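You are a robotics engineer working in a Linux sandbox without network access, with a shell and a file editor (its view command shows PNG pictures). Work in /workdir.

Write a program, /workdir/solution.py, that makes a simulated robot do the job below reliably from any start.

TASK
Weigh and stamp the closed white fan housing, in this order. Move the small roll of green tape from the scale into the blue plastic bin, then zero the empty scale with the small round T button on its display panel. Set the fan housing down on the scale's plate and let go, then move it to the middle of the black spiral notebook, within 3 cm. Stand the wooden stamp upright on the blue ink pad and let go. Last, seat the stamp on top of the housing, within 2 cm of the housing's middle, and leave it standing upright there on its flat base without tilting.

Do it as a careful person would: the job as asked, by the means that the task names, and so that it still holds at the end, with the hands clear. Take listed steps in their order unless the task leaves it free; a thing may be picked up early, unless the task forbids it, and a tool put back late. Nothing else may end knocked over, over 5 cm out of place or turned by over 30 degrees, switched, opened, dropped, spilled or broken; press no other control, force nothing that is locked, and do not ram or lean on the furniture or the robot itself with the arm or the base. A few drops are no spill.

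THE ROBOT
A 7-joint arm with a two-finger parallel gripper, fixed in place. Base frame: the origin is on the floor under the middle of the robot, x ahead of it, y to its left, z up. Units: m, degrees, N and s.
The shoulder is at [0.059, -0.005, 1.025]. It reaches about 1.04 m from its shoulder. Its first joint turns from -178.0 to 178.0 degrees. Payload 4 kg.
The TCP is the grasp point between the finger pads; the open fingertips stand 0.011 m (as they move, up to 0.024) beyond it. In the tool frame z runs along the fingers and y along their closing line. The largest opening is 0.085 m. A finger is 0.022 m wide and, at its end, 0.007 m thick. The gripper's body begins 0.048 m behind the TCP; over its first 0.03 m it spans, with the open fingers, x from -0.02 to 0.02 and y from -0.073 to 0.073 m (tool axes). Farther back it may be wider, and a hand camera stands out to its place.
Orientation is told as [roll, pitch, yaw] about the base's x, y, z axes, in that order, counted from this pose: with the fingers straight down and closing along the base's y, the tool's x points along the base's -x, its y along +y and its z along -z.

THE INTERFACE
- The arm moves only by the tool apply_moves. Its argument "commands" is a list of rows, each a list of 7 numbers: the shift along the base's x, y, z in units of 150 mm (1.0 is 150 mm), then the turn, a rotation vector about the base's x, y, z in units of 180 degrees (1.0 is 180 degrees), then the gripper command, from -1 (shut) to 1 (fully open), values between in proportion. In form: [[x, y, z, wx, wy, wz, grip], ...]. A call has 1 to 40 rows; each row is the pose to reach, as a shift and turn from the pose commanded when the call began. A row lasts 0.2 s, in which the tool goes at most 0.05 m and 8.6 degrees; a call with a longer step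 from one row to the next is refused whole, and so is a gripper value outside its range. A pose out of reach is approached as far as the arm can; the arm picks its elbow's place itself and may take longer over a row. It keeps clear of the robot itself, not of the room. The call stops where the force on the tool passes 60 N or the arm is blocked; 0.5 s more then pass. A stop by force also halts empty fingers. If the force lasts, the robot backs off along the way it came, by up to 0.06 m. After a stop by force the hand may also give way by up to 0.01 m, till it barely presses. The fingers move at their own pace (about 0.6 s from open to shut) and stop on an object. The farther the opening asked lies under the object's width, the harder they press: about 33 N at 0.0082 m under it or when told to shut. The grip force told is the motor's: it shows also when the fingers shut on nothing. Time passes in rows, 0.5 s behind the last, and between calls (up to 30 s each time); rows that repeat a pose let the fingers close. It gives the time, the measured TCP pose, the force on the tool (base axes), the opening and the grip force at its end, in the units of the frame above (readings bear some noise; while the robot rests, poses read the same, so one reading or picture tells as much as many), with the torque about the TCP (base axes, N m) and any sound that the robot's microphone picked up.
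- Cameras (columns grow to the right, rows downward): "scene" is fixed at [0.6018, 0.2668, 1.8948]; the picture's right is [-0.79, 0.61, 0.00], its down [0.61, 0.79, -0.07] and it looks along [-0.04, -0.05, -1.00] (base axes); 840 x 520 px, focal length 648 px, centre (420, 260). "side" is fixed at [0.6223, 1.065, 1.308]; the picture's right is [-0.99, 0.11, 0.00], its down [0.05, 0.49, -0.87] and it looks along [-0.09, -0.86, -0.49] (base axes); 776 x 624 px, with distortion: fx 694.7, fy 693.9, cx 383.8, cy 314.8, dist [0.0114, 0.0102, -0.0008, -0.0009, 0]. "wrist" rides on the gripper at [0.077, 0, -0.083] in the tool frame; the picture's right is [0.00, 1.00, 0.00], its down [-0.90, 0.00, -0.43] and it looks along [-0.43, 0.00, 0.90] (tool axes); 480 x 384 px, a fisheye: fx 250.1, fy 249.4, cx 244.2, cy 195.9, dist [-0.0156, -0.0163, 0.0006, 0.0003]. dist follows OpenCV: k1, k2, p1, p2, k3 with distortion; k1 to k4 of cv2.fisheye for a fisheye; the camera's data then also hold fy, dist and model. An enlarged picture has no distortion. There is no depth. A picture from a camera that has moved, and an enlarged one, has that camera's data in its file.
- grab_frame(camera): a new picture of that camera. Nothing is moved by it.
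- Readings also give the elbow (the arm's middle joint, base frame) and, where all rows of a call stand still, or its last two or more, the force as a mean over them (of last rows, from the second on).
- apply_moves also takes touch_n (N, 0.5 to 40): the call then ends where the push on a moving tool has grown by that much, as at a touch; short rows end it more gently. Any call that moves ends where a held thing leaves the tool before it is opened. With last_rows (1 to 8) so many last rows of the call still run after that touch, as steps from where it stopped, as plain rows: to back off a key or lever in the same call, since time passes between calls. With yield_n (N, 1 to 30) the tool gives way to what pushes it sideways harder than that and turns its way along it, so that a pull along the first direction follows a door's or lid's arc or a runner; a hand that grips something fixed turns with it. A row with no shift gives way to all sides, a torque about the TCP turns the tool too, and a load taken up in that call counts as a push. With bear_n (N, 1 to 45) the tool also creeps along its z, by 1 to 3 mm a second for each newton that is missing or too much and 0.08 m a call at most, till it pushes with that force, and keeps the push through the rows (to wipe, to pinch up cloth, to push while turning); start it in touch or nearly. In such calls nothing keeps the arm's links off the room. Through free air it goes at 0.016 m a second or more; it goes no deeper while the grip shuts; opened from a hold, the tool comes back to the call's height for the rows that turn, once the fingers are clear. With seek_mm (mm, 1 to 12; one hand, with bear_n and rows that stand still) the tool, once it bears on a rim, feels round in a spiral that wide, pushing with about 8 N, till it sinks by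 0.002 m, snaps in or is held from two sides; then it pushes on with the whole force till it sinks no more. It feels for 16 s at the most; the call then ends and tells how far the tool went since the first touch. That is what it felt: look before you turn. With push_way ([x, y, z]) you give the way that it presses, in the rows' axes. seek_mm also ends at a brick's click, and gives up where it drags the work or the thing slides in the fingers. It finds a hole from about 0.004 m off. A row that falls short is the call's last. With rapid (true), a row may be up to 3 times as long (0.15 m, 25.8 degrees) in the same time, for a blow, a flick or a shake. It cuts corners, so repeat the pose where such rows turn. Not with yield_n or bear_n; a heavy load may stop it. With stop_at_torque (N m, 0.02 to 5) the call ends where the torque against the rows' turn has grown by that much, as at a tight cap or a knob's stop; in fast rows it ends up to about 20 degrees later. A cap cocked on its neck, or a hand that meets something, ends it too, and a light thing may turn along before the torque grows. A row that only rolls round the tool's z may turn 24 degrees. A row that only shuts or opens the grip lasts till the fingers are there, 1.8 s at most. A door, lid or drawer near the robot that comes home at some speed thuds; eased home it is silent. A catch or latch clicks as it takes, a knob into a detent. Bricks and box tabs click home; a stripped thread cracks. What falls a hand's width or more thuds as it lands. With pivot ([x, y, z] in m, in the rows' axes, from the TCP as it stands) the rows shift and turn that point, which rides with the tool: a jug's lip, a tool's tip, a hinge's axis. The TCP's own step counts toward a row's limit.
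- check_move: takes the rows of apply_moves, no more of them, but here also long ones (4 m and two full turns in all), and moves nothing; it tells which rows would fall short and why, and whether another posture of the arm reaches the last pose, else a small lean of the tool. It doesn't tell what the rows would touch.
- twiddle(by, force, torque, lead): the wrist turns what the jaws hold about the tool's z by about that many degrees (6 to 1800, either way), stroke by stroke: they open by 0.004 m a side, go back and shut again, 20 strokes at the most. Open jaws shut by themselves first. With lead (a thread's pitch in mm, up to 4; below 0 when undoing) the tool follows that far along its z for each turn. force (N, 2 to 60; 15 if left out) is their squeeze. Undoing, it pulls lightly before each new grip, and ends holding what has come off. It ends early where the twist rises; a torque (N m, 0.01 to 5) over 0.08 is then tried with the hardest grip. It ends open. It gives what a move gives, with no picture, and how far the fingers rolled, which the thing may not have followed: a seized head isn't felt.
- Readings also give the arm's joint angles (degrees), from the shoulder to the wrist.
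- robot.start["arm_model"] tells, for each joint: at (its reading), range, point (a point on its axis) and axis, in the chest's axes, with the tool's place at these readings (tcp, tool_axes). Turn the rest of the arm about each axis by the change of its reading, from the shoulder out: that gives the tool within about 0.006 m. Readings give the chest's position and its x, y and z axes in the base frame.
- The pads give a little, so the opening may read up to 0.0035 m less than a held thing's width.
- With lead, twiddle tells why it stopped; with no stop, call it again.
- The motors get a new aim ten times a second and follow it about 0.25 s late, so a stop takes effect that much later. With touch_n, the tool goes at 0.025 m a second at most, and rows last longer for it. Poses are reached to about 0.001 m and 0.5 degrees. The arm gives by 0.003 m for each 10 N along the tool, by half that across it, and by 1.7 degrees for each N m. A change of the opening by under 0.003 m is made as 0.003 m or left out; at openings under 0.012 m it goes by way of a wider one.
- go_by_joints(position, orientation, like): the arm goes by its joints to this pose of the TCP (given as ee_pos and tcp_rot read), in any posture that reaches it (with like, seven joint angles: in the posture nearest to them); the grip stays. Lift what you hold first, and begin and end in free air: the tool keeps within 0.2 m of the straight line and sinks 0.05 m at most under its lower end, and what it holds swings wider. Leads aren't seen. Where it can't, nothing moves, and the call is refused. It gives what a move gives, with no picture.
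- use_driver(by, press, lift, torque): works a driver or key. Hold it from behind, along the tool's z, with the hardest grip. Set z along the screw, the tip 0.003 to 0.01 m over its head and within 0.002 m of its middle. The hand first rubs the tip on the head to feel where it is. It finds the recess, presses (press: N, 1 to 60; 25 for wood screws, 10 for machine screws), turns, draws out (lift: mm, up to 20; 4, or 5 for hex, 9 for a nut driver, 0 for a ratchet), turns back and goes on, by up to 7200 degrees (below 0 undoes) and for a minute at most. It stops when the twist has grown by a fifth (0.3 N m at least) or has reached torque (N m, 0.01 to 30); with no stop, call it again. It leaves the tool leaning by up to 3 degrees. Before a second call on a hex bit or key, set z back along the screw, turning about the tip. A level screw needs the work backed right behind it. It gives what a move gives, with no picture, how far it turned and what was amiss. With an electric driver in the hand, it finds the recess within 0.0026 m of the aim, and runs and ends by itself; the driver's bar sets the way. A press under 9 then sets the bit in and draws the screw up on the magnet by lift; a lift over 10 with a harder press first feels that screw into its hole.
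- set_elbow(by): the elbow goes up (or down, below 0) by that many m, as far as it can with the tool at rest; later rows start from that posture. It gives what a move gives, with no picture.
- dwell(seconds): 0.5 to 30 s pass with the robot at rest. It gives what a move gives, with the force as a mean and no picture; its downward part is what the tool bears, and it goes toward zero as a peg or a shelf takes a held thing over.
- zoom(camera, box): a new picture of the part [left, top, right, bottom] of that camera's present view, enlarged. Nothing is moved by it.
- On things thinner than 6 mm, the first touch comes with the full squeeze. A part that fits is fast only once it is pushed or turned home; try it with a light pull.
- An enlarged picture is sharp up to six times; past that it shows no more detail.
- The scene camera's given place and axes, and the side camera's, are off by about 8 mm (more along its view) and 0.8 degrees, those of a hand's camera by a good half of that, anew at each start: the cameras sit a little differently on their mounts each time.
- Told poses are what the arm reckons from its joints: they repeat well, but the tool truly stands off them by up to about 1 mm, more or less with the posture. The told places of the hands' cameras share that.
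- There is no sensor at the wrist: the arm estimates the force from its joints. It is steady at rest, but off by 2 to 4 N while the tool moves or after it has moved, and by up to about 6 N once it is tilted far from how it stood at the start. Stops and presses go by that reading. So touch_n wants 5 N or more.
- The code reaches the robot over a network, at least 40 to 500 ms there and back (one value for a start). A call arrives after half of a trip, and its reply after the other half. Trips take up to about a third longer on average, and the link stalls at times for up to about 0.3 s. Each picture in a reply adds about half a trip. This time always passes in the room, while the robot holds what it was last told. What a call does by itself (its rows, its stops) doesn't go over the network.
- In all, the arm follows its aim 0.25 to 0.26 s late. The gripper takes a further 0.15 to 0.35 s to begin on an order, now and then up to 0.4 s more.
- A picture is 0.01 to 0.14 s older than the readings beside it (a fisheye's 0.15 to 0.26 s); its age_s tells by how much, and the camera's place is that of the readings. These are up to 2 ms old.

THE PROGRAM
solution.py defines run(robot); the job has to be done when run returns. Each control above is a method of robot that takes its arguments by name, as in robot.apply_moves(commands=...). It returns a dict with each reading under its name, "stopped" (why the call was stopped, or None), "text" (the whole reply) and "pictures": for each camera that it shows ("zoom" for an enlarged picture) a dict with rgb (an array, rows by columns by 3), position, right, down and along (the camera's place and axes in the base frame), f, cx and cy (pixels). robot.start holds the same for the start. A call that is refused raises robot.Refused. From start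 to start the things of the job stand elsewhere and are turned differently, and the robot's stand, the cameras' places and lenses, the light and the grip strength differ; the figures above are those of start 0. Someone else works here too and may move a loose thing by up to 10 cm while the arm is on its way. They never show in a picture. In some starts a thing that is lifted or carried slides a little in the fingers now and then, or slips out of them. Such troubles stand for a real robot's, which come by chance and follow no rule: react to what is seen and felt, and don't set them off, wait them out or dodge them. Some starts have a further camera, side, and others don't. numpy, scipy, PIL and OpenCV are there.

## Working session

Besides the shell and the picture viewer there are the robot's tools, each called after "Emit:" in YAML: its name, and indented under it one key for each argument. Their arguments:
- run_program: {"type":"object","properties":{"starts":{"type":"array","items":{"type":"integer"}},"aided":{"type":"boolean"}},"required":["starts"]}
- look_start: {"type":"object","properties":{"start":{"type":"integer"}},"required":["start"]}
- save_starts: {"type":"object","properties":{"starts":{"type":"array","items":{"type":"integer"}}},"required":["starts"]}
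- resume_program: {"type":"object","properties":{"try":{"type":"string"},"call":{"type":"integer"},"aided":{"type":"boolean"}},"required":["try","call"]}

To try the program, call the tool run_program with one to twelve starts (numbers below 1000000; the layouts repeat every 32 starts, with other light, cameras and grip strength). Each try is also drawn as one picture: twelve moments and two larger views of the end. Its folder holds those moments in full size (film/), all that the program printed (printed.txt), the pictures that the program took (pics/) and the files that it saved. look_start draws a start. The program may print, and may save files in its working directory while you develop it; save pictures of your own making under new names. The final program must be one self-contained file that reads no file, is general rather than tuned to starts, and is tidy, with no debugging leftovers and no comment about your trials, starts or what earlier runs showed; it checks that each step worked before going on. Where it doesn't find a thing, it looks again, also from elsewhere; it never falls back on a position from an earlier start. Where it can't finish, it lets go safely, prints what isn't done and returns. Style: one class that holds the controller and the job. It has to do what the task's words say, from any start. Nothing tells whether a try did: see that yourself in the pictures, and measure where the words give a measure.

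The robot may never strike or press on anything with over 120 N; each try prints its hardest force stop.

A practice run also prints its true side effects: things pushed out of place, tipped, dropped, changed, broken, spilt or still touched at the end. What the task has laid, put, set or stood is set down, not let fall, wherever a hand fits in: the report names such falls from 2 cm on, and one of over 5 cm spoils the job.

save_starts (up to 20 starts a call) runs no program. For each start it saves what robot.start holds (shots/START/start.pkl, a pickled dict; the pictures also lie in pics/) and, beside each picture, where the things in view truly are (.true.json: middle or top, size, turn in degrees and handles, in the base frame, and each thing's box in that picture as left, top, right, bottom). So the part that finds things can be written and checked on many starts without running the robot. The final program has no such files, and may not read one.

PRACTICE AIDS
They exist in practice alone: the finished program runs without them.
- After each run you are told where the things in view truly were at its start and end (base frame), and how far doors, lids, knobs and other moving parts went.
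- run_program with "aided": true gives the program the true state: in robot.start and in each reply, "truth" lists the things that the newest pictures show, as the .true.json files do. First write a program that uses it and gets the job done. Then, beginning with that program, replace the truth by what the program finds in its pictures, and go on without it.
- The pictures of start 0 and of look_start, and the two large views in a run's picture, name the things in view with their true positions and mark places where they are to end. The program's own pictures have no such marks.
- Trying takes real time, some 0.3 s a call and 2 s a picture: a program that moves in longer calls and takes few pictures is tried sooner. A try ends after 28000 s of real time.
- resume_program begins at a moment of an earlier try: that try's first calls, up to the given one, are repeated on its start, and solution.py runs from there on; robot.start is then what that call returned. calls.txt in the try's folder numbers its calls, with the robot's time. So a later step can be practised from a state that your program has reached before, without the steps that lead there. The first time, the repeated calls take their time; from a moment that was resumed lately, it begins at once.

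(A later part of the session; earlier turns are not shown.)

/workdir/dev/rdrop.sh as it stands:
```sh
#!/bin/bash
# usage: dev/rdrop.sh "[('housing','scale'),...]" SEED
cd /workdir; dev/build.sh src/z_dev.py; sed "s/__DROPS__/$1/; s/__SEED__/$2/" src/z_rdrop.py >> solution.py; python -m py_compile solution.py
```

```bash
cd /workdir && cat src/b_vision.py; cat src/z_dev.py src/z_rdrop.py; cat dev/sum.py
```

```text
# ------------------------------------------------------------------------------------------ vision

GREEN, BLUE, WOOD, BENCH, PLAIN, WHITE, DARK, SPOT, SMOOTH, EDGE_COS, EDGE_SIN = range(11)


def patch(x, y, z, width, length, columns, rows):
    """A level grid of points."""
    return np.array([(x + dx * width, y + dy * length, z) for dx, dy in
                     product(np.linspace(-0.5, 0.5, columns), np.linspace(-0.5, 0.5, rows))])


def block(x, y, width, length, low, high, radius=0.0):
    return np.vstack([rectangle(x, y, z, width, length, radius) for z in (low, high)])


def spread(outline, step):
    return resample(outline, step)[0]


def fallen_stamp(parts, way, tilt):
    """What the stamp looks like when it lies on a side or an end of its base, with its handle so far tilted."""
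    turn, wide, high = (0, 0.029, 0.014) if way == "side" else (90, 0.014, 0.029)
    rest = frame(turn=(tilt, 0, 0)) @ frame((0, 0, -0.03), (0, 0, turn))

    def both_sides(*spots):
        return place(frame(turn=(0, 0, -turn)), np.vstack([spots, np.multiply(spots, (-1, 1, 1))]))

    return dict(
        parts=[np.vstack([parts[0], rectangle(0, 0, 0, 0.054, 0.024)]), *parts[1:]], period=360,
        marks=[both_sides((wide, high, 0.005), (wide, high, 0.019))[[0, 1, 3, 2]]],
        rest=raised(rest, -place(rest, np.vstack(parts))[:, 2].min()),
        colours=[(WOOD, 2, both_sides((0, 0, 0.045), (0.004, 0, 0.055), (0.009, 0, 0.064), (0.005, 0, 0.071))),
                 (WOOD, 1.2, both_sides((wide - 0.003, high, 0.01), (wide - 0.003, high, 0.015))),
                 (WOOD, -1.5, both_sides((0.019, 0, 0.045), (0.022, 0, 0.055), (0.023, 0, 0.066), (0.02, 0, 0.078),
                                         (0.008, 0, 0.087))),
                 (WOOD, -0.8, both_sides((0.008, high, -0.002), (wide + 0.008, high, 0.012)))])


def build_models():
    """What each thing looks like, in its own frame.

    parts: convex pieces of its body; marks: outlines drawn on top of it; colours: (feature, weight, points)
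    that the picture should show there, or not if the weight is negative; period: the turn after which it
    looks the same; rest: how it lies. The stamp has further entries for the ways in which it falls over.
    """
    x, top, left, right = np.array([
        (-0.0975, 0.014, -0.003, -0.032), (-0.08, 0.0164, 0.011, -0.023), (-0.07, 0.018, 0.017, -0.019),
        (-0.06, 0.019, 0.0215, -0.017), (-0.05, 0.021, 0.0247, -0.0155), (-0.04, 0.022, 0.0265, -0.0155),
        (0.0, 0.0243, 0.0303, -0.0193), (0.022, 0.0244, 0.032, -0.0213), (0.069, 0.0244, 0.0336, -0.0224)]).T
    left, right = np.column_stack([x, left, top - 0.001]), np.column_stack([x, right, top - 0.001])
    fan = circle(0.069, 0.0056, 0.024, 0.028)
    shell = [np.vstack([left[a:b], right[a:b]]) for a, b in ((0, 2), (1, 4), (3, 6), (5, 9))] + [fan]
    spine = spread(np.linspace(left, right, 5)[1:4].mean(axis=0), 0.012)
    hub = frame((0.069, 0.0056, 0.0244))
    arc = np.radians(np.linspace(15, 75, 5))
    sector = np.vstack([np.column_stack([r * np.cos(arc), r * np.sin(arc), 0 * arc])[::way]
                        for r, way in ((0.0152, 1), (0.0072, -1))])
    sectors = [place(hub @ frame(turn=(0, 0, turn)), sector) for turn in range(0, 360, 90)]
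    knob = np.vstack([circle(0, 0, z, r) for z, r in ((0.0465, 0.007), (0.058, 0.013), (0.068, 0.0143),
                                                      (0.076, 0.011))])
    lettering, cover = patch(0.0046, 0.0454, 0.013, 0.048, 0.01, 7, 3), patch(0.004, 0, 0.013, 0.124, 0.19, 7, 11)
    cover = cover[(abs(cover - lettering.mean(axis=0)) > (0.036, 0.016, 1)).any(axis=1)]
    models = {
        "tape": dict(
            parts=[np.vstack([circle(0, 0, z, 0.031) for z in (0, 0.019)])],
            marks=[circle(0, 0, 0.019, 0.0203), circle(0, 0, 0.019, 0.0173)], period=1,
            colours=[(GREEN, 2, circle(0, 0, 0.019, 0.0257)), (GREEN, -1, circle(0, 0, 0.01, 0.042)[::2]),
                     (GREEN, -1, circle(0, 0, 0.019, 0.014)[::3])]),
        "bin": dict(
            parts=[np.vstack([block(0, 0, 0.128, 0.164, 0.061, 0.066, 0.01), rectangle(0, 0, 0, 0.104, 0.139)])],
            marks=[rectangle(0, 0, 0.066, 0.1185, 0.1545, 0.005)], period=180,
            colours=[(BLUE, 2, spread(rectangle(0, 0, 0.066, 0.114, 0.150), 0.015)),
                     (BLUE, -2, spread(rectangle(0, 0, 0.05, 0.160, 0.200), 0.02))]),
        "scale": dict(
            parts=[block(0, 0, 0.1675, 0.217, 0.004, 0.018, 0.018)],
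            marks=[rectangle(0, 0, 0.018, 0.1675, 0.217, 0.018), rectangle(0, -0.085, 0.018, 0.06, 0.024),
                   circle(*BUTTON, 0.009)], period=360,
            colours=[(PLAIN, 2, spread(rectangle(0, 0, 0.018, 0.148, 0.198, 0.01), 0.025)),
                     (PLAIN, -1, spread(rectangle(0, 0, 0.01, 0.196, 0.246), 0.03)),
                     (SPOT, 1, circle(*BUTTON, 0.006)[::6]), (DARK, -1, patch(0, 0.06, 0.018, 0.12, 0.05, 4, 2))]),
        "housing": dict(
            parts=[np.vstack([part, part * (1, 1, 0.1)]) for part in shell],
            marks=[*sectors, circle(-0.054, 0.004, 0.021, 0.0028), np.vstack([right, fan[28:], fan[:9], left[::-1]])],
            period=360,
            colours=[(WHITE, 1.5, np.vstack([spine[spine[:, 0] < 0.05], place(hub, circle(0, 0, 0, 0.022)[::4])])),
                     (SMOOTH, 1, spine[abs(spine[:, 0]) < 0.042]),
                     (SPOT, 1.5, np.array([sector.mean(axis=0) for sector in sectors]))]),
        "notebook": dict(
            parts=[block(0.0022, 0, 0.1484, 0.2092, 0, 0.013)], marks=[], period=360,
            colours=[(DARK, 2, cover[::2]), (SMOOTH, 2.5, cover), (SMOOTH, -1, lettering),
                     (DARK, -0.8, spread(rectangle(0, 0, 0.006, 0.185, 0.24), 0.03))]),
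        "pad": dict(
            parts=[block(0, 0, 0.108, 0.071, 0, 0.014), block(0, 0.0725, 0.108, 0.07, 0, 0.005)],
            marks=[rectangle(0, 0, 0.014, 0.0992, 0.062)], period=360,
            colours=[(BLUE, 2, spread(rectangle(0, 0, 0.014, 0.086, 0.05), 0.014)),
                     (BLUE, -1.5, spread(rectangle(0, 0, 0.014, 0.114, 0.077), 0.018)),
                     (PLAIN, 1, patch(0, 0.073, 0.003, 0.08, 0.04, 4, 3))]),
        "stamp": dict(
            parts=[block(0, 0, 0.0575, 0.0275, 0.005, 0.019, 0.002), knob,
                   np.vstack([circle(0, 0, z, 0.007) for z in (0.02, 0.047)])], marks=[], period=180,
            colours=[(WOOD, 1.5, patch(0, 0, 0.0185, 0.048, 0.018, 6, 3)), (WOOD, 1, circle(0, 0, 0.066, 0.008)[::6]),
                     (WOOD, -1.5, spread(rectangle(0, 0, 0.012, 0.082, 0.056), 0.012))]),
    }
    for way, tilt in (("side", 89), ("side", 101), ("end", 106), ("end", 121)):
        models[f"stamp on its {way} at {tilt}"] = fallen_stamp(models["stamp"]["parts"], way, tilt)
    return {name: SimpleNamespace(**{"rest": np.eye(4), **model}) for name, model in models.items()}


MODELS = build_models()
SKIN = {name: np.vstack([spread(part, 0.004) for part in MODELS[name].parts]) for name in SIZE}


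def finger_marks(opening):
    """The outlines of the finger pads and of their light edge strips, in the tool frame."""
    strip = [(0.011, 0.0015, -0.003), (0.011, 0.0066, -0.003), (0.011, 0.0066, -0.0375), (0.011, 0.0015, -0.0375)]
    face = [(0.009, 0, 0), (-0.009, 0, 0), (-0.011, 0, -0.002), (-0.011, 0, -0.0375), (0.011, 0.0015, -0.0375),
            (0.011, 0.0015, -0.002)]
    return SimpleNamespace(parts=[], marks=[np.add(mark, (0, opening / 2, fingertip(opening))) * (1, side, 1)
                                            for mark in (strip, face) for side in (1, -1)])


def ramp(value, low, high):
    return np.clip((value - low) / (high - low), 0, 1)


def balanced(rgb):
    """The picture brightened if the bench looks dark, and without the colour cast of what is nearly grey."""
    hue, saturation, value = cv2.split(cv2.cvtColor(rgb[::4, ::4], cv2.COLOR_RGB2HSV))
    bench = value[(abs(hue - 168) < 20) & (saturation > 0.35) & (value > 0.1)]
    if len(bench) > 200:
        rgb = np.minimum(rgb * max(0.38 / float(np.median(bench)), 1), 1)
    pixels = rgb[::4, ::4].reshape(-1, 3)
    grey = pixels[(pixels.min(axis=1) > 0.72 * pixels.max(axis=1) + 0.02) & (pixels.max(axis=1) < 0.95)]
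    if len(grey) < 200:
        return rgb
    return np.minimum(rgb / np.median(grey / grey.mean(axis=1, keepdims=True), axis=0), 1)


def make_view(picture, correction=np.eye(4)):
    """A picture without distortion, with its camera's pose and a mask of the pixels that can be used."""
    pose = frame(picture["position"])
    pose[:3, :3] = np.column_stack([picture["right"], picture["down"], picture["along"]])
    rgb, focal, centre = picture["rgb"].astype(np.float32) / 255, picture["f"], (picture["cx"], picture["cy"])
    usable = np.ones(rgb.shape[:2], np.uint8)
    if picture.get("model") == "fisheye":
        lens = np.array([[focal, 0, centre[0]], [0, picture["fy"], centre[1]], [0, 0, 1]])
        size = (int(rgb.shape[1] * 1.75), int(rgb.shape[0] * 1.6))
        usable = cv2.circle(0 * usable, tuple(int(c) for c in centre), int(focal * 0.98), 1, -1)
        focal, centre = focal * 1.2, (size[0] / 2, size[1] / 2)
        flat = np.array([[focal, 0, centre[0]], [0, focal, centre[1]], [0, 0, 1]])
        maps = cv2.fisheye.initUndistortRectifyMap(lens, np.array(picture["dist"], float), np.eye(3), flat, size,
                                                   cv2.CV_32FC1)
        rgb, usable = cv2.remap(rgb, *maps, cv2.INTER_CUBIC).clip(0, 1), cv2.remap(usable, *maps, cv2.INTER_NEAREST)
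    usable = cv2.erode(usable, np.ones((5, 5), np.uint8), borderValue=0)
    return SimpleNamespace(rgb=balanced(cv2.GaussianBlur(rgb, (0, 0), 0.8)), usable=usable, pose=pose @ correction,
                           focal=focal, centre=np.array(centre))


def to_camera(view, points):
    return (points - view.pose[:3, 3]) @ view.pose[:3, :3]


def project(view, points):
    local = to_camera(view, points)
    return view.focal * local[..., :2] / np.maximum(local[..., 2:], 0.005) + view.centre


def pixel_size(view, point):
    return max(to_camera(view, point)[2], 0.05) / view.focal


def lookup(image, pixels):
    """The image's values at pixels; outside it, those of its border."""
    rows = np.clip(pixels[..., 1] + 0.5, 0, image.shape[0] - 1).astype(int)
    return image[rows, np.clip(pixels[..., 0] + 0.5, 0, image.shape[1] - 1).astype(int)]


def silhouette(view, parts, margin=0):
    """A mask of the pixels that convex parts cover."""
    mask = np.zeros_like(view.usable)
    for part in parts:
        cv2.fillConvexPoly(mask, cv2.convexHull(project(view, part).round().astype(np.int32)), 1)
    return cv2.dilate(mask, np.ones((2 * margin + 1, 2 * margin + 1), np.uint8))


def without(view, parts, margin=3):
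    """The view with what these parts hide left out."""
    return SimpleNamespace(**{**vars(view), "usable": view.usable & (1 - silhouette(view, parts, margin))})


def features(view, pixel):
    """Maps from -1 to 1 of each colour class, and of the edges' direction; 0 where the view is hidden."""
    hue, saturation, value = cv2.split(cv2.cvtColor(view.rgb, cv2.COLOR_RGB2HSV))
    saturation = saturation * value / (value + 0.05)
    coloured = ramp(saturation, 0.14, 0.28)
    plain = ramp(saturation, 0.38, 0.22)
    width = 2 * int(0.012 / pixel) + 1
    around = cv2.morphologyEx(value, cv2.MORPH_CLOSE, np.ones((width, width), np.uint8))
    blur = max(0.002 / pixel, 1.0)
    soft = cv2.GaussianBlur(view.rgb, (0, 0), blur)
    dx, dy = (cv2.Sobel(soft, -1, *order) * blur * 0.31 for order in ((1, 0), (0, 1)))
    xx, yy, xy = (cv2.transform(square, np.ones((1, 3))) for square in (dx * dx, dy * dy, dx * dy))
    energy = xx + yy + 0.07 ** 2
    classes = [coloured * ramp(abs(wrap(hue - middle)), half + 8, half - 8)
               for middle, half in ((112, 32), (226, 24), (32, 17), (168, 24))]
    bleached_wood = ramp(value, 0.86, 0.94) * ramp(saturation, 0.08, 0.16) * ramp(abs(hue - 48), 26, 14)
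    classes[WOOD] = np.maximum(classes[WOOD], bleached_wood)
    classes += [plain, plain * ramp(value, 0.45, 0.65), plain * ramp(value, 0.68, 0.5),
                ramp(value / (around + 0.02), 0.85, 0.6), 0.07 ** 2 / energy]
    maps = [2 * shade - 1 for shade in classes] + [(xx - yy) / energy, 2 * xy / energy]
    return np.stack(maps, axis=-1).astype(np.float32) * view.usable[..., None]


def contour(view, model, pose, step):
    """Points of a thing's silhouette and marks (in its frame), and the edge's normal in the picture at each."""
    pixels = [project(view, place(pose, part)).astype(np.float32) for part in model.parts]
    corners = [cv2.convexHull(part, returnPoints=False).ravel() for part in pixels]
    points, directions = [], []
    for index, outline in enumerate([part[hull] for part, hull in zip(model.parts, corners)] + model.marks):
        along, direction = resample(outline, step)
        keep = np.ones(len(along), bool)
        if index < len(pixels) > 1:
            seen = project(view, place(pose, along))
            for other, (part, hull) in enumerate(zip(pixels, corners)):
                sides = np.roll(part[hull], -1, axis=0) - part[hull]
                inward = sides[:, ::-1] * (-1, 1) / (np.linalg.norm(sides, axis=1, keepdims=True) + 1e-9)
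                depth = (seen @ inward.T - (part[hull] * inward).sum(axis=1)).min(axis=1)
                keep &= (depth < -0.3) | (other == index)
        points.append(along[keep])
        directions.append(direction[keep])
    points, directions = np.vstack(points), np.vstack(directions)
    tangent = project(view, place(pose, points + 1e-4 * directions)) - project(view, place(pose, points))
    return points, tangent[:, ::-1] * (1, -1) / (np.linalg.norm(tangent, axis=1, keepdims=True) + 1e-9)


def edges_near(view, pixels, normals, reach):
    """For each pixel: how far along its normal the likeliest edge lies, and how clear that is (0 to 1)."""
    steps = np.arange(-int(reach) - 2, int(reach) + 3)
    line = pixels[:, None] + steps[:, None] * normals[:, None]
    profile = sum(cv2.remap(view.rgb, (line + shift * normals[:, None, ::-1] * (1, -1)).astype(np.float32), None,
                            cv2.INTER_LINEAR) for shift in (-1.5, 0, 1.5)) / 3
    slope = np.linalg.norm(profile[:, 2:] - profile[:, :-2], axis=-1)
    before, at, after = slope[:, :-2], slope[:, 1:-1], slope[:, 2:]
    clear = at ** 2 / (at ** 2 + 0.05 ** 2) * ((at >= before) & (at > after))
    rank = clear * at ** 0.3 * np.exp(-(steps[2:-2] / reach) ** 2)
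    best = (np.arange(len(pixels)), rank.argmax(axis=1))
    fraction = (after - before)[best] / np.maximum(2 * (2 * at - before - after)[best], 1e-6)
    return steps[2:-2][best[1]] + fraction.clip(-0.5, 0.5), clear[best] * lookup(view.usable, line).min(axis=1)


def refine(view, model, pose, leeway, reaches=(0.006, 0.005, 0.004, 0.003, 0.002, 0.002), step=0.004):
    """Fit a thing's pose to the edges in a view; leeway is how far it may shift and turn along the base's axes."""
    start, state, leeway = pose, np.zeros(6), np.array(leeway, float)

    def posed(change):
        moved = frame(turn=change[3:] * leeway[3:]) @ start
        moved[:3, 3] = start[:3, 3] + change[:3] * leeway[:3]
        return moved

    for reach in reaches:
        reach = max(reach / pixel_size(view, pose[:3, 3]), 2.0)
        points, normals = contour(view, model, pose, step)
        pixels = project(view, place(pose, points))
        offset, clear = edges_near(view, pixels, normals, reach)
        slopes = np.column_stack([((project(view, place(posed(state + nudge), points)) - pixels) * normals).sum(axis=1)
                                  for nudge in 0.01 * np.eye(6)]) / 0.01
        change = np.zeros(6)
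        for scale in (0.8, 0.5, 0.3, 0.2):
            weight = 0.3 * clear / (1 + ((offset - slopes @ change) / (scale * reach)) ** 2) ** 2
            change = np.linalg.solve(slopes.T @ (weight[:, None] * slopes) + np.eye(6),
                                     slopes.T @ (weight * offset) - state)
        state = state + change
        pose = posed(state)
    return pose


def support(view, model, pose, step=0.004):
    """The share of a thing's visible contour that lies on edges, and the share that is visible."""
    points, normals = contour(view, model, pose, step)
    pixels = project(view, place(pose, points))
    reach = max(0.0015 / pixel_size(view, pose[:3, 3]), 1.5)
    offset, clear = edges_near(view, pixels, normals, 2 * reach)
    seen = lookup(view.usable, pixels)
    return (clear * np.exp(-(offset / reach) ** 2)).sum() / max(seen.sum(), 1), seen.mean()


def template(view, model, pose):
    """The features that a thing at a pose should show: points (in its frame), features and weights."""
    points, normals = contour(view, model, pose, 0.012)
    angle = 2 * np.arctan2(normals[:, 1], normals[:, 0])
    total = sum(abs(weight) for _, weight, _ in model.colours)
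    groups = [(spots, feature, np.full(len(spots), weight / total / len(spots) / 2))
              for feature, weight, spots in model.colours]
    groups += [(points, EDGE_COS, np.cos(angle) / len(points) / 2), (points, EDGE_SIN, np.sin(angle) / len(points) / 2)]
    return (np.vstack([spots for spots, _, _ in groups]),
            np.concatenate([np.full(len(spots), feature) for spots, feature, _ in groups]),
            np.concatenate([weights for _, _, weights in groups]))


def respond(view, maps, positions, offsets, channels):
    """The features at offsets from each of many positions."""
    local = to_camera(view, positions).astype(np.float32)[:, None] + (offsets @ view.pose[:3, :3]).astype(np.float32)
    scale = np.float32(view.focal) / np.maximum(local[..., 2], 0.005)
    column, row = (np.clip(local[..., axis] * scale + float(view.centre[axis] + 0.5), 0, maps.shape[1 - axis] - 1)
                   .astype(np.int32) for axis in (0, 1))
    return maps.ravel()[(row * maps.shape[1] + column) * maps.shape[2] + channels]


def lattice(centre, radius, step):
    """Positions on a level grid, up to a distance from its centre."""
    steps = step * np.arange(-int(radius / step), int(radius / step) + 1)
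    offsets = np.stack(np.meshgrid(steps, steps, [0]), axis=-1).reshape(-1, 3)
    return centre + offsets[np.linalg.norm(offsets, axis=1) <= radius]


def match(view, maps, model, positions, turns):
    """How well the features suit a thing with each turn (rows) at each position (columns)."""
    scores = []
    for turn in turns:
        points, channels, weights = template(view, model, frame(np.median(positions, axis=0)) @ turn)
        scores.append(respond(view, maps, positions, place(turn, points), channels) @ weights)
    return np.array(scores)


def search(view, maps, model, positions, count=3):
    """The likeliest poses of a thing that rests at one of these positions, turned anyhow."""
    rest, (feature, _, spots) = model.rest, model.colours[0]
    positions = positions[(respond(view, maps, positions, place(rest, spots[::2]), feature) > 0).mean(axis=1) > 0.15]
    if not len(positions):
        return []
    yaws = np.arange(0, model.period, 8.0)
    scores, poses = match(view, maps, model, positions, [frame(turn=(0, 0, yaw)) @ rest for yaw in yaws]), []
    for _ in range(count):
        turn, spot = np.unravel_index(scores.argmax(), scores.shape)
        distances = np.linalg.norm(positions - positions[spot], axis=1)
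        scores[np.ix_(abs(wrap(yaws - yaws[turn])) < 30, distances < 0.025)] = -1
        near = lattice(positions[spot], 0.009, 0.0015)
        turns = [frame(turn=(0, 0, yaws[turn] + more)) @ rest for more in range(-8, 9, 2)]
        turn, spot = divmod(match(view, maps, model, near, turns).argmax(), len(near))
        poses.append(frame(near[spot]) @ turns[turn])
    return poses


def likeness(view, maps, model, pose):
    """How well a view shows a thing at a pose: up to 1 for its colours and 1 for its edges."""
    agreement = weights = 0
    for feature, weight, spots in model.colours:
        pixels = project(view, place(pose, spots))
        agreement += weight * lookup(maps[..., feature], pixels).mean()
        weights += abs(weight) * (lookup(view.usable, pixels).mean() + 0.05)
    on_edges, seen = support(view, model, pose)
    return (agreement / weights + on_edges) * ramp(seen, 0.1, 0.35)


def camera_error(view, hand, opening):
    """The correction of the wrist camera's pose that puts the fingers where the picture shows them, or None."""
    model = finger_marks(opening)
    points, normals = contour(view, model, hand, 0.003)
    angle = 2 * np.arctan2(normals[:, 1], normals[:, 0])
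    steps = np.arange(-0.012, 0.0125, 0.001)
    shifts = np.array(list(product(steps, steps, 1.5 * steps[::2]))) @ view.pose[:3, :3].T
    maps = features(view, 0.0012)
    scores = sum(respond(view, maps, shifts, place(hand, points), channel) @ weights
                 for channel, weights in ((EDGE_COS, np.cos(angle)), (EDGE_SIN, np.sin(angle))))
    seen = refine(view, model, frame(shifts[scores.argmax()]) @ hand, (0.004, 0.004, 0.004, 0.3, 0.3, 0.3),
                  (0.002, 0.0015, 0.001, 0.001), 0.0015)
    if support(view, model, seen, 0.0015)[0] < 0.6:
        return None
    return np.linalg.inv(view.pose) @ hand @ np.linalg.inv(seen) @ view.pose


def bare_bench(view, known):
    """A mask of the pixels that show the bench, thin wires and marks on it, or known parts."""
    bench = (features(view, 0.001)[..., BENCH] > 0).astype(np.uint8) | silhouette(view, known, 4)
    return cv2.morphologyEx(bench, cv2.MORPH_CLOSE, np.ones((7, 7), np.uint8)) & view.usable


def standing_up(views, masks, ground):
    """Points of whatever hides, in one view, a piece of the ground that another view shows bare."""
    kernel = np.ones((5, 5), np.uint8)
    bare = np.any([lookup(cv2.erode(mask, kernel), project(view, ground)) for view, mask in zip(views, masks)], axis=0)
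    points = []
    for view, mask in zip(views, masks):
        hidden = ground[bare & (lookup(cv2.erode(view.usable - mask, kernel), project(view, ground)) > 0)]
        rays = (view.pose[:3, 3] - hidden) / (view.pose[2, 3] - hidden[:, 2:])
        points += [hidden + height * rays for height in np.arange(0.008, 0.125, 0.004)]
    points = np.vstack(points)
    return points[~np.any([lookup(mask, project(view, points)) for view, mask in zip(views, masks)], axis=0)]

import pickle,time,traceback
LOG=open('dev.txt','w')
def log(*a):
    LOG.write(' '.join(str(x) for x in a)+'\n'); LOG.flush()
NAMES={'insulating tape':'tape','parts bin':'bin','closed fan housing':'housing','log book':'notebook','rubber stamp':'stamp'}
def truth_poses(truth):
    out={}
    for t in truth:
        if t['name'] in NAMES:
            n=NAMES[t['name']]; p=frame((*t['centre'][:2],t['centre'][2]-SIZE[n][2]/2),(0,0,t['yaw']))
            if n=='bin': p=p@frame((0,-0.004,0))
            out[n]=(p,t.get('tilt',0))
        elif t['name']=='bench scale pan': out['scale']=(frame(t['top'],(0,0,t['yaw']))@frame((0,-0.018,-0.018)),0)
        elif t['name']=='ink pad' and 'top' in t: out['pad']=(frame(t['top'],(0,0,t['yaw']))@frame((0,0,-0.014)),0)
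    return out
_likeness=likeness; SC=[]
def likeness(*a):
    SC.append(_likeness(*a)); return SC[-1]
class Spy:
    def __init__(s,r): s.r=r; s.last=None; s.n=0
    def __getattr__(s,k): return getattr(s.r,k)
    def grab_frame(s,**k):
        s.n+=1; s.last=s.r.grab_frame(**k); return s.last
    def go_by_joints(s,**k):
        s.n+=1
        try: o=s.r.go_by_joints(**k)
        except s.r.Refused as e: log('JOINTS FAIL',k,e); raise
        log(f"  #{s.n} t={o['t']} JOINTS ee={o['ee_pos']} j={np.round(o['joint angles']).astype(int).tolist()} {'STOP '+o['stopped'] if o['stopped'] else ''}"); return o
    def apply_moves(s,**k):
        s.n+=1; return s.r.apply_moves(**k)
class Dev(StampingJob):
    def __init__(s,robot):
        s.log=[]; super().__init__(Spy(robot))
    def follow(s,poses,**k):
        r=super().follow(poses,**k); o=s.reading
        log(f"  #{s.robot.n} t={o['t']} n={len(poses)} {k or ''} ee={o['ee_pos']} err={np.round((s.pose[:3,3]-poses[-1][:3,3])*1000,1)} w={o['width']} F={o['contact_force']} j={np.round(o['joint angles']).astype(int).tolist()} {'STOP '+r[:90] if r else ''} {'HEARD '+str(o['heard']) if o.get('heard') else ''}")
        return r
    def view(s,camera):
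        v=super().view(camera); o=s.robot.last
        s.log.append(dict(name=camera,pic=o['pictures'][camera],pose=s.pose,width=s.width,held=s.held,in_hand=s.in_hand,truth=o.get('truth',[]),t=s.reading['t'],where=dict(s.where),correction=s.correction[camera],bench=s.bench))
        return v
    def find(s,view,name,c,r,**k):
        SC.clear(); t0=time.time(); last=s.where.get(name); p=super().find(view,name,c,r,**k)
        s.log[-1]['name']=name; s.log[-1]['found']=p
        T=truth_poses(s.robot.last.get('truth',[])); m=f"find {name} pic{len(s.log)-1} {np.round(SC,2)} {time.time()-t0:.1f}s"
        if p is None: m+=' NOTFOUND'
        else:
            m+=f" at {np.round(p[:3,3],4)} yaw {yaw_of(p):.0f} tilt {tilt_of(p):.0f}"
            if last is not None: m+=f" d={apart(p,last)*1000:.1f}"
            if name in T:
                e=(place(p,(0,0,SIZE[name][2]/2))-place(T[name][0],(0,0,SIZE[name][2]/2)))*1000; m+=f" ERR {np.round(e,1)} truetilt {T[name][1]}"+(' BIGERR' if np.linalg.norm(e)>(40 if r>0.5 else 15 if 'least' in k else 5.5) else '')
        log(m); return p
    def track_load(s,v):
        a=s.in_hand; r=super().track_load(v); log('track',s.held,r,f'{apart(a,s.in_hand)*1000:.1f} tilt {tilt_of(s.pose@s.in_hand):.0f}'); return r
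    def map_obstacles(s,n):
        super().map_obstacles(n); log('obstacles',n,len(s.obstacles)); s.log[-1]['obstacles']=s.obstacles
    def plan_grasp(s,n,t,*a):
        t0=time.time(); g=super().plan_grasp(n,t,*a)
        if g is None: log('grasp',n,t,'NOPLAN FAIL'); return g
        h,l=heading_and_lean(g); log('grasp',n,np.round(g[:3,3],3),f'head {h:.0f} lean',np.round(l),f'{time.time()-t0:.1f}s'); return g
    def detour(s,e):
        t0=time.time(); r=super().detour(e); log('detour',np.round(r[::5,[0,1,3]],2).tolist(),f'{time.time()-t0:.1f}s'); return r
    def bring(s,n,t):
        log('BRING',n,t); super().bring(n,t)
    def pick(s,n,t):
        r=super().pick(n,t); log('pick',n,r or 'PICKFAIL'); return r
    def put(s,n,t):
        r=super().put(n,t); log('put',n,r or 'PUTFAIL'); return r
    def confirm(s,n,t):
        r=super().confirm(n,t); log('confirm',n,t,r or 'UNSEATED',np.round((place(np.linalg.inv(s.where[t]),s.where[n][:3,3])-SEAT[t])*1000,1)); return r
    def stand_down(s):
        log('CRASH standing down',traceback.format_exc()); super().stand_down()
    def calibrate(s):
        super().calibrate(); log('calibrated',np.round(s.correction['wrist'][:3,3]*1000,1),np.round(s.correction['scene'][:3,3]*1000,1),'bench',round(s.bench,4))
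def run(robot):
    j=Dev(robot)
    try: j.work()
    except Exception: log('CRASH',traceback.format_exc()); print('CRASH')
    finally: pickle.dump(j.log,open('log.pkl','wb'))

# development only: let go of the load at a random point of a carry, to practise the recovery
PLAN=eval("""__DROPS__""")
_follow=Dev.follow; _hover=Dev.hover
def hover(s,spot,t):
    if not hasattr(s,'rng'):
        s.rng=np.random.default_rng(int(abs(s.robot.start['ee_pos'][0]*1e5+s.robot.start['ee_pos'][1]*1e6))+__SEED__); s.plan=list(PLAN)
    s.armed=(s.held,t) in s.plan
    if s.armed: s.plan.remove((s.held,t))
    return _hover(s,spot,t)
def follow(s,poses,**k):
    if not getattr(s,'armed',False): return _follow(s,poses,**k)
    s.armed=False; n=s.held; poses=poses[:38]; cut=int(s.rng.integers(2,len(poses)-4)); poses=poses[:cut+4]
    turns=Rotation.from_matrix([p[:3,:3]@s.pose[:3,:3].T for p in poses]).as_rotvec()/np.pi
    wide=2*min(s.width+0.025,WIDEST)/WIDEST-1
    rows=[[*(p[:3,3]-s.pose[:3,3])/0.15,*t,-1 if i<cut else wide] for i,(p,t) in enumerate(zip(poses,turns))]
    at=poses[min(cut+1,len(poses)-1)]@s.in_hand
    log('DROP',n,'at',np.round(at[:3,3],3),'height',round(at[2,3]-s.bench,3),'tilt',round(tilt_of(at)))
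    s.note(s.robot.apply_moves(commands=np.array(rows).tolist())); s.robot.dwell(seconds=1.5)
    s.view('scene'); log('LANDED',[(q['name'],q['centre'],q.get('tilt'),q.get('yaw')) for q in s.robot.last['truth'] if NAMES.get(q['name'])==n])
    return 'dropped'
Dev.hover=hover; Dev.follow=follow
import sys,re,glob,collections,numpy as np
mins=collections.defaultdict(list)
for d in sys.argv[1:]:
    L=open(d+'/dev.txt').read().split('\n')
    out=[]
    for l in L:
        m=re.match(r'find (\w+) pic(\d+) \[([^\]]*)\]',l)
        if m and 'NOTFOUND' not in l:
            mins[m[1]].append((max(map(float,m[3].split())),d.split('/')[-1],int(m[2])))
        if re.search(r'DROP|LANDED|NOTFOUND|BIGERR|FAIL|UNSEATED|CRASH|left the tool|track \w+ False',l) or ('STOP' in l and "'touch_n': 5" not in l): out.append(l[:230])
    print('==',d)
    for o in out: print('   ',o)
for k,v in mins.items(): print(k,sorted(v)[:6])
```

```bash
cd /workdir && cp -r src /tmp/src_v6 && dev/rdrop.sh "[('tape','bin'),('stamp','pad'),('stamp','housing')]" 7 && wc -l solution.py
```

```text
1446 solution.py
```

Emit:
run_program:
  starts: [165,166,169,163,164,167]
  aided: true

```text
start 165: the program ran to its end; ended at 422 s after 185 calls; force stops 0; side effects: none; picture: runs/026_start165/film.png
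truly, at the start (base frame, m): insulating tape middle [0.698, 0.0, 0.787], turned -90.0 degrees; parts bin middle [0.595, 0.3, 0.793], turned -56.0 degrees; bench scale tare button middle [0.594, -0.055, 0.779], slid to -0.0 (shut 0.0, open 0.002); closed fan housing middle [0.432, 0.327, 0.773], turned -90.0 degrees; bench scale pan top [0.698, 0.0, 0.778], turned -90.0 degrees; log book middle [0.398, 0.544, 0.766], turned 75.0 degrees; rubber stamp middle [0.324, 0.147, 0.798], turned -90.0 degrees; ink pad top [0.468, -0.046, 0.774], turned 6.0 degrees; fan wheel middle [0.437, 0.258, 0.772], turned to -0.0 degrees (shut 0.0, open 360.0)
truly, at the end (base frame, m): insulating tape middle [0.604, 0.306, 0.773], turned -153.0 degrees; parts bin middle [0.595, 0.3, 0.793], turned -56.0 degrees; bench scale tare button middle [0.594, -0.055, 0.779], slid to -0.0 (shut 0.0, open 0.002); closed fan housing middle [0.397, 0.547, 0.786], turned 180.0 degrees; bench scale pan top [0.698, 0.0, 0.778], turned -90.0 degrees; log book middle [0.398, 0.544, 0.766], turned 75.0 degrees; rubber stamp middle [0.39, 0.544, 0.837], turned 0.0 degrees; ink pad top [0.468, -0.046, 0.774], turned 6.0 degrees; fan wheel middle [0.328, 0.542, 0.785], turned to 0.8 degrees (shut 0.0, open 360.0); lot card middle [0.4, 0.75, 0.761], turned -90.0 degrees; battery lead middle [0.622, 0.612, 0.762]; battery lead middle [0.607, 0.702, 0.762]; white-ringed battery plug middle [0.627, 0.68, 0.762], turned 20.0 degrees; green-ringed battery plug middle [0.677, 0.578, 0.762], turned -53.0 degrees; battery lead middle [0.611, 0.799, 0.762]; green-ringed battery middle [0.735, 0.63, 0.769], turned -177.0 degrees
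truly, parts that move: bench scale tare button slides from 0 (shut) to 2 (open) mm: -0 at the start, -0 to 2 on the way, -0 at the end; fan wheel turns from 0 (shut) to 360 (open) degrees: -0 at the start, -0 to 0.8 on the way, 0.8 at the end; speed dial turns from -50 (shut) to 50 (open) degrees: 0 at the start, 0 to 0 on the way, 0 at the end; packing carton left flap turns from 0 (shut) to 130 (open) degrees: 100 at the start, 100 to 100 on the way, 100 at the end; stop button slides from 0 (shut) to 4 (open) mm: -0 at the start, -0 to -0 on the way, -0 at the end; start button slides from 0 (shut) to 4 (open) mm: -0 at the start, -0 to -0 on the way, -0 at the end; main switch turns from 0 (shut) to 90 (open) degrees: 0 at the start, 0 to 0 on the way, 0 at the end; packing carton front flap turns from 0 (shut) to 130 (open) degrees: 105 at the start, 105 to 105 on the way, 105 at the end
The tape slipped out of the fingers.
The stamp slipped out of the fingers.
The stamp slipped out of the fingers.
The job is done.

start 166: the program ran to its end; ended at 497 s after 226 calls; force stops 0; side effects: none; picture: runs/026_start166/film.png
truly, at the start (base frame, m): insulating tape middle [0.748, 0.0, 0.787], turned -90.0 degrees; parts bin middle [0.812, 0.197, 0.793], turned -1.0 degrees; bench scale tare button middle [0.644, -0.055, 0.779], slid to -0.0 (shut 0.0, open 0.002); closed fan housing middle [0.629, 0.405, 0.773], turned -90.0 degrees; bench scale pan top [0.748, 0.0, 0.778], turned -90.0 degrees; log book middle [0.431, 0.584, 0.766], turned 99.0 degrees; rubber stamp middle [0.419, 0.153, 0.798], turned -90.0 degrees; ink pad top [0.475, -0.095, 0.774], turned 40.0 degrees; ink pad middle [0.452, -0.067, 0.768], turned 40.0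 degrees; packing carton front flap middle [0.783, -0.33, 0.896], turned to 105.0 degrees (shut 0.0, open 130.0)
truly, at the end (base frame, m): insulating tape middle [0.801, 0.206, 0.773], turned -106.0 degrees; parts bin middle [0.812, 0.197, 0.793], turned -1.0 degrees; bench scale tare button middle [0.644, -0.055, 0.779], slid to -0.0 (shut 0.0, open 0.002); closed fan housing middle [0.431, 0.586, 0.786], turned -50.0 degrees; bench scale pan top [0.748, 0.0, 0.778], turned -90.0 degrees; log book middle [0.431, 0.584, 0.766], turned 99.0 degrees; rubber stamp middle [0.439, 0.585, 0.837], turned -50.0 degrees; ink pad top [0.475, -0.095, 0.774], turned 40.0 degrees; fan wheel middle [0.479, 0.536, 0.785], turned to -2.0 degrees (shut 0.0, open 360.0); lot card middle [0.45, 0.75, 0.761], turned -90.0 degrees; battery lead middle [0.672, 0.612, 0.762]; battery lead middle [0.657, 0.702, 0.762]; white-ringed battery plug middle [0.677, 0.68, 0.762], turned 20.0 degrees; green-ringed battery plug middle [0.727, 0.578, 0.762], turned -53.0 degrees; battery lead middle [0.661, 0.799, 0.762]; green-ringed battery middle [0.785, 0.63, 0.769], turned -177.0 degrees
truly, parts that move: bench scale tare button slides from 0 (shut) to 2 (open) mm: -0 at the start, -0 to 2 on the way, -0 at the end; packing carton front flap turns from 0 (shut) to 130 (open) degrees: 105 at the start, 105 to 105 on the way, 105 at the end; speed dial turns from -50 (shut) to 50 (open) degrees: 0 at the start, 0 to 0 on the way, 0 at the end; emergency stop slides from 0 (shut) to 5 (open) mm: 0 at the start, 0 to 0 on the way, 0 at the end; packing carton left flap turns from 0 (shut) to 130 (open) degrees: 100 at the start, 100 to 100 on the way, 100 at the end; stop button slides from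 0 (shut) to 4 (open) mm: -0 at the start, -0 to -0 on the way, -0 at the end; start button slides from 0 (shut) to 4 (open) mm: -0 at the start, -0 to -0 on the way, -0 at the end; main switch turns from 0 (shut) to 90 (open) degrees: 0 at the start, 0 to 0 on the way, 0 at the end
The tape slipped out of the fingers.
The housing slipped out of the fingers.
The housing slipped out of the fingers.
The stamp slipped out of the fingers.
The stamp slipped out of the fingers.
The job is done.

start 169: the program ran to its end; ended at 468 s after 209 calls; force stops 0; side effects: none; picture: runs/026_start169/film.png
truly, at the start (base frame, m): insulating tape middle [0.748, 0.05, 0.787], turned -90.0 degrees; parts bin middle [0.79, 0.308, 0.793], turned 99.0 degrees; bench scale tare button middle [0.644, -0.005, 0.779], slid to -0.0 (shut 0.0, open 0.002); closed fan housing middle [0.615, 0.518, 0.773], turned -90.0 degrees; bench scale pan top [0.748, 0.05, 0.778], turned -90.0 degrees; log book middle [0.438, 0.631, 0.766], turned -92.0 degrees; rubber stamp middle [0.618, 0.201, 0.798], turned -90.0 degrees; ink pad top [0.522, 0.118, 0.774], turned 58.0 degrees; ink pad middle [0.491, 0.137, 0.768], turned 58.0 degrees; bench scale middle [0.73, 0.05, 0.769], turned -90.0 degrees
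truly, at the end (base frame, m): insulating tape middle [0.787, 0.317, 0.773], turned 40.0 degrees; parts bin middle [0.79, 0.308, 0.793], turned 99.0 degrees; bench scale tare button middle [0.644, -0.005, 0.779], slid to -0.0 (shut 0.0, open 0.002); closed fan housing middle [0.438, 0.631, 0.786], turned -152.0 degrees; bench scale pan top [0.748, 0.05, 0.778], turned -90.0 degrees; log book middle [0.438, 0.631, 0.766], turned -92.0 degrees; rubber stamp middle [0.436, 0.626, 0.837], turned 28.0 degrees; ink pad top [0.522, 0.118, 0.774], turned 58.0 degrees; fan wheel middle [0.38, 0.593, 0.785], turned to 1.9 degrees (shut 0.0, open 360.0); lot card middle [0.45, 0.8, 0.761], turned -90.0 degrees; battery lead middle [0.672, 0.662, 0.762]; battery lead middle [0.657, 0.752, 0.762]; white-ringed battery plug middle [0.678, 0.73, 0.762], turned 20.0 degrees; green-ringed battery plug middle [0.727, 0.628, 0.762], turned -53.0 degrees; battery lead middle [0.661, 0.849, 0.762]; green-ringed battery middle [0.785, 0.68, 0.769], turned -177.0 degrees
truly, parts that move: bench scale tare button slides from 0 (shut) to 2 (open) mm: -0 at the start, -0 to 2 on the way, -0 at the end; packing carton front flap turns from 0 (shut) to 130 (open) degrees: 105 at the start, 105 to 105 on the way, 105 at the end; packing carton left flap turns from 0 (shut) to 130 (open) degrees: 100 at the start, 100 to 100 on the way, 100 at the end; emergency stop slides from 0 (shut) to 5 (open) mm: 0 at the start, 0 to 0 on the way, 0 at the end; speed dial turns from -50 (shut) to 50 (open) degrees: 0 at the start, 0 to 0 on the way, 0 at the end; stop button slides from 0 (shut) to 4 (open) mm: -0 at the start, -0 to -0 on the way, -0 at the end; start button slides from 0 (shut) to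 4 (open) mm: -0 at the start, -0 to -0 on the way, -0 at the end; main switch turns from 0 (shut) to 90 (open) degrees: 0 at the start, 0 to 0 on the way, 0 at the end
The tape slipped out of the fingers.
The stamp slipped out of the fingers.
The stamp slipped out of the fingers.
The job is done.

start 163: the program ran to its end; ended at 474 s after 199 calls; force stops 0; side effects: none; picture: runs/026_start163/film.png
truly, at the start (base frame, m): insulating tape middle [0.748, 0.0, 0.787], turned -90.0 degrees; parts bin middle [0.564, 0.222, 0.793], turned -1.0 degrees; bench scale tare button middle [0.644, -0.055, 0.779], slid to -0.0 (shut 0.0, open 0.002); closed fan housing middle [0.535, 0.666, 0.773], turned -90.0 degrees; bench scale pan top [0.748, 0.0, 0.778], turned -90.0 degrees; log book middle [0.404, 0.421, 0.766], turned 2.0 degrees; rubber stamp middle [0.669, 0.345, 0.798], turned -90.0 degrees; ink pad top [0.4, -0.107, 0.774], turned 11.0 degrees; ink pad middle [0.393, -0.071, 0.768], turned 11.0 degrees
truly, at the end (base frame, m): insulating tape middle [0.549, 0.139, 0.773], turned -105.0 degrees; parts bin middle [0.548, 0.156, 0.793], turned 0.0 degrees; bench scale tare button middle [0.644, -0.055, 0.779], slid to -0.0 (shut 0.0, open 0.002); closed fan housing middle [0.406, 0.422, 0.786], turned -88.0 degrees; bench scale pan top [0.748, 0.0, 0.778], turned -90.0 degrees; log book middle [0.404, 0.421, 0.766], turned 2.0 degrees; rubber stamp middle [0.41, 0.417, 0.837], turned -87.0 degrees; ink pad top [0.4, -0.107, 0.774], turned 11.0 degrees; fan wheel middle [0.414, 0.352, 0.785], turned to 0.3 degrees (shut 0.0, open 360.0); battery lead middle [0.672, 0.612, 0.762]; lot card middle [0.45, 0.75, 0.761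], turned -90.0 degrees; battery lead middle [0.657, 0.702, 0.762]
truly, parts that move: bench scale tare button slides from 0 (shut) to 2 (open) mm: -0 at the start, -0 to 2 on the way, -0 at the end; packing carton left flap turns from 0 (shut) to 130 (open) degrees: 100 at the start, 100 to 100 on the way, 100 at the end; reset button slides from 0 (shut) to 4 (open) mm: -0 at the start, -0 to -0 on the way, -0 at the end; emergency stop slides from 0 (shut) to 5 (open) mm: 0 at the start, 0 to 0 on the way, 0 at the end; speed dial turns from -50 (shut) to 50 (open) degrees: 0 at the start, 0 to 0 on the way, 0 at the end; stop button slides from 0 (shut) to 4 (open) mm: -0 at the start, -0 to -0 on the way, -0 at the end; start button slides from 0 (shut) to 4 (open) mm: -0 at the start, -0 to -0 on the way, -0 at the end; main switch turns from 0 (shut) to 90 (open) degrees: 0 at the start, 0 to 0 on the way, 0 at the end
The tape slipped out of the fingers.
The stamp slipped out of the fingers.
The stamp slipped out of the fingers.
The job is done.

start 164: the program ran to its end; ended at 418 s after 193 calls; force stops 0; side effects: none; picture: runs/026_start164/film.png
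truly, at the start (base frame, m): insulating tape middle [0.698, 0.0, 0.787], turned -90.0 degrees; parts bin middle [0.68, 0.261, 0.793], turned 166.0 degrees; bench scale tare button middle [0.594, -0.055, 0.779], slid to -0.0 (shut 0.0, open 0.002); closed fan housing middle [0.721, 0.477, 0.773], turned -90.0 degrees; bench scale pan top [0.698, 0.0, 0.778], turned -90.0 degrees; log book middle [0.386, 0.454, 0.766], turned 68.0 degrees; rubber stamp middle [0.536, 0.096, 0.798], turned -90.0 degrees; ink pad top [0.385, 0.098, 0.774], turned 172.0 degrees; ink pad middle [0.38, 0.062, 0.768], turned 172.0 degrees; fan wheel middle [0.726, 0.408, 0.772], turned to -0.0 degrees (shut 0.0, open 360.0); bench scale middle [0.68, 0.0, 0.769], turned -90.0 degrees
truly, at the end (base frame, m): insulating tape middle [0.677, 0.252, 0.773], turned -126.0 degrees; parts bin middle [0.68, 0.261, 0.793], turned 166.0 degrees; bench scale tare button middle [0.594, -0.055, 0.779], slid to -0.0 (shut 0.0, open 0.002); closed fan housing middle [0.387, 0.457, 0.786], turned 173.0 degrees; bench scale pan top [0.698, 0.0, 0.778], turned -90.0 degrees; log book middle [0.386, 0.454, 0.766], turned 68.0 degrees; rubber stamp middle [0.379, 0.455, 0.837], turned -7.0 degrees; ink pad top [0.385, 0.098, 0.774], turned 172.0 degrees; fan wheel middle [0.317, 0.46, 0.785], turned to 1.3 degrees (shut 0.0, open 360.0); battery lead middle [0.622, 0.612, 0.762]; lot card middle [0.4, 0.75, 0.761], turned -90.0 degrees; green-ringed battery plug middle [0.677, 0.578, 0.762], turned -53.0 degrees; ink pad middle [0.38, 0.062, 0.768], turned 172.0 degrees; white-ringed battery plug middle [0.627, 0.68, 0.762], turned 20.0 degrees; battery lead middle [0.607, 0.702, 0.762]
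truly, parts that move: bench scale tare button slides from 0 (shut) to 2 (open) mm: -0 at the start, -0 to 2 on the way, -0 at the end; fan wheel turns from 0 (shut) to 360 (open) degrees: -0 at the start, -0 to 1.3 on the way, 1.3 at the end; packing carton left flap turns from 0 (shut) to 130 (open) degrees: 100 at the start, 100 to 100 on the way, 100 at the end; packing carton front flap turns from 0 (shut) to 130 (open) degrees: 105 at the start, 105 to 105 on the way, 105 at the end; run button slides from 0 (shut) to 4 (open) mm: -0 at the start, -0 to -0 on the way, -0 at the end; mode dial turns from -60 (shut) to 60 (open) degrees: -60 at the start, -60 to -60 on the way, -60 at the end; start button slides from 0 (shut) to 4 (open) mm: -0 at the start, -0 to -0 on the way, -0 at the end; power switch turns from 0 (shut) to 90 (open) degrees: 0 at the start, 0 to 0 on the way, 0 at the end
The tape slipped out of the fingers.
The stamp slipped out of the fingers.
The stamp slipped out of the fingers.
The job is done.

start 167: the program ran to its end; ended at 400 s after 193 calls; force stops 0; side effects: none; picture: runs/026_start167/film.png
truly, at the start (base frame, m): insulating tape middle [0.529, 0.458, 0.787], turned -45.0 degrees; parts bin middle [0.372, 0.69, 0.793], turned 43.0 degrees; bench scale tare button middle [0.494, 0.346, 0.779], slid to -0.0 (shut 0.0, open 0.002); closed fan housing middle [0.162, 0.68, 0.773], turned -45.0 degrees; bench scale pan top [0.529, 0.458, 0.778], turned -45.0 degrees; log book middle [0.01, 0.527, 0.766], turned -119.0 degrees; rubber stamp middle [0.32, 0.465, 0.798], turned -45.0 degrees; ink pad top [0.339, 0.229, 0.774], turned 167.0 degrees; fan wheel middle [0.215, 0.634, 0.772], turned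 to 0.0 degrees (shut 0.0, open 360.0)
truly, at the end (base frame, m): insulating tape middle [0.367, 0.696, 0.773], turned -72.0 degrees; parts bin middle [0.372, 0.69, 0.793], turned 43.0 degrees; bench scale tare button middle [0.494, 0.346, 0.779], slid to -0.0 (shut 0.0, open 0.002); closed fan housing middle [0.01, 0.525, 0.786], turned -29.0 degrees; bench scale pan top [0.529, 0.458, 0.778], turned -45.0 degrees; log book middle [0.01, 0.527, 0.766], turned -119.0 degrees; rubber stamp middle [0.019, 0.526, 0.837], turned -29.0 degrees; ink pad top [0.339, 0.229, 0.774], turned 167.0 degrees; fan wheel middle [0.074, 0.496, 0.785], turned to 0.2 degrees (shut 0.0, open 360.0); battery lead middle [0.042, 0.837, 0.762]; lot card middle [-0.212, 0.778, 0.761], turned -45.0 degrees; battery lead middle [-0.033, 0.891, 0.762]
truly, parts that move: bench scale tare button slides from 0 (shut) to 2 (open) mm: -0 at the start, -0 to 2 on the way, -0 at the end; fan wheel turns from 0 (shut) to 360 (open) degrees: 0 at the start, 0 to 0.8 on the way, 0.2 at the end; speed dial turns from -50 (shut) to 50 (open) degrees: 0 at the start, 0 to 0 on the way, 0 at the end; packing carton left flap turns from 0 (shut) to 130 (open) degrees: 100 at the start, 100 to 100 on the way, 100 at the end; emergency stop slides from 0 (shut) to 5 (open) mm: 0 at the start, 0 to 0 on the way, 0 at the end; reset button slides from 0 (shut) to 4 (open) mm: -0 at the start, -0 to -0 on the way, -0 at the end; stop button slides from 0 (shut) to 4 (open) mm: -0 at the start, -0 to -0 on the way, -0 at the end; start button slides from 0 (shut) to 4 (open) mm: -0 at the start, -0 to -0 on the way, -0 at the end
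The tape slipped out of the fingers.
The stamp slipped out of the fingers.
The stamp slipped out of the fingers.
The job is done.
```

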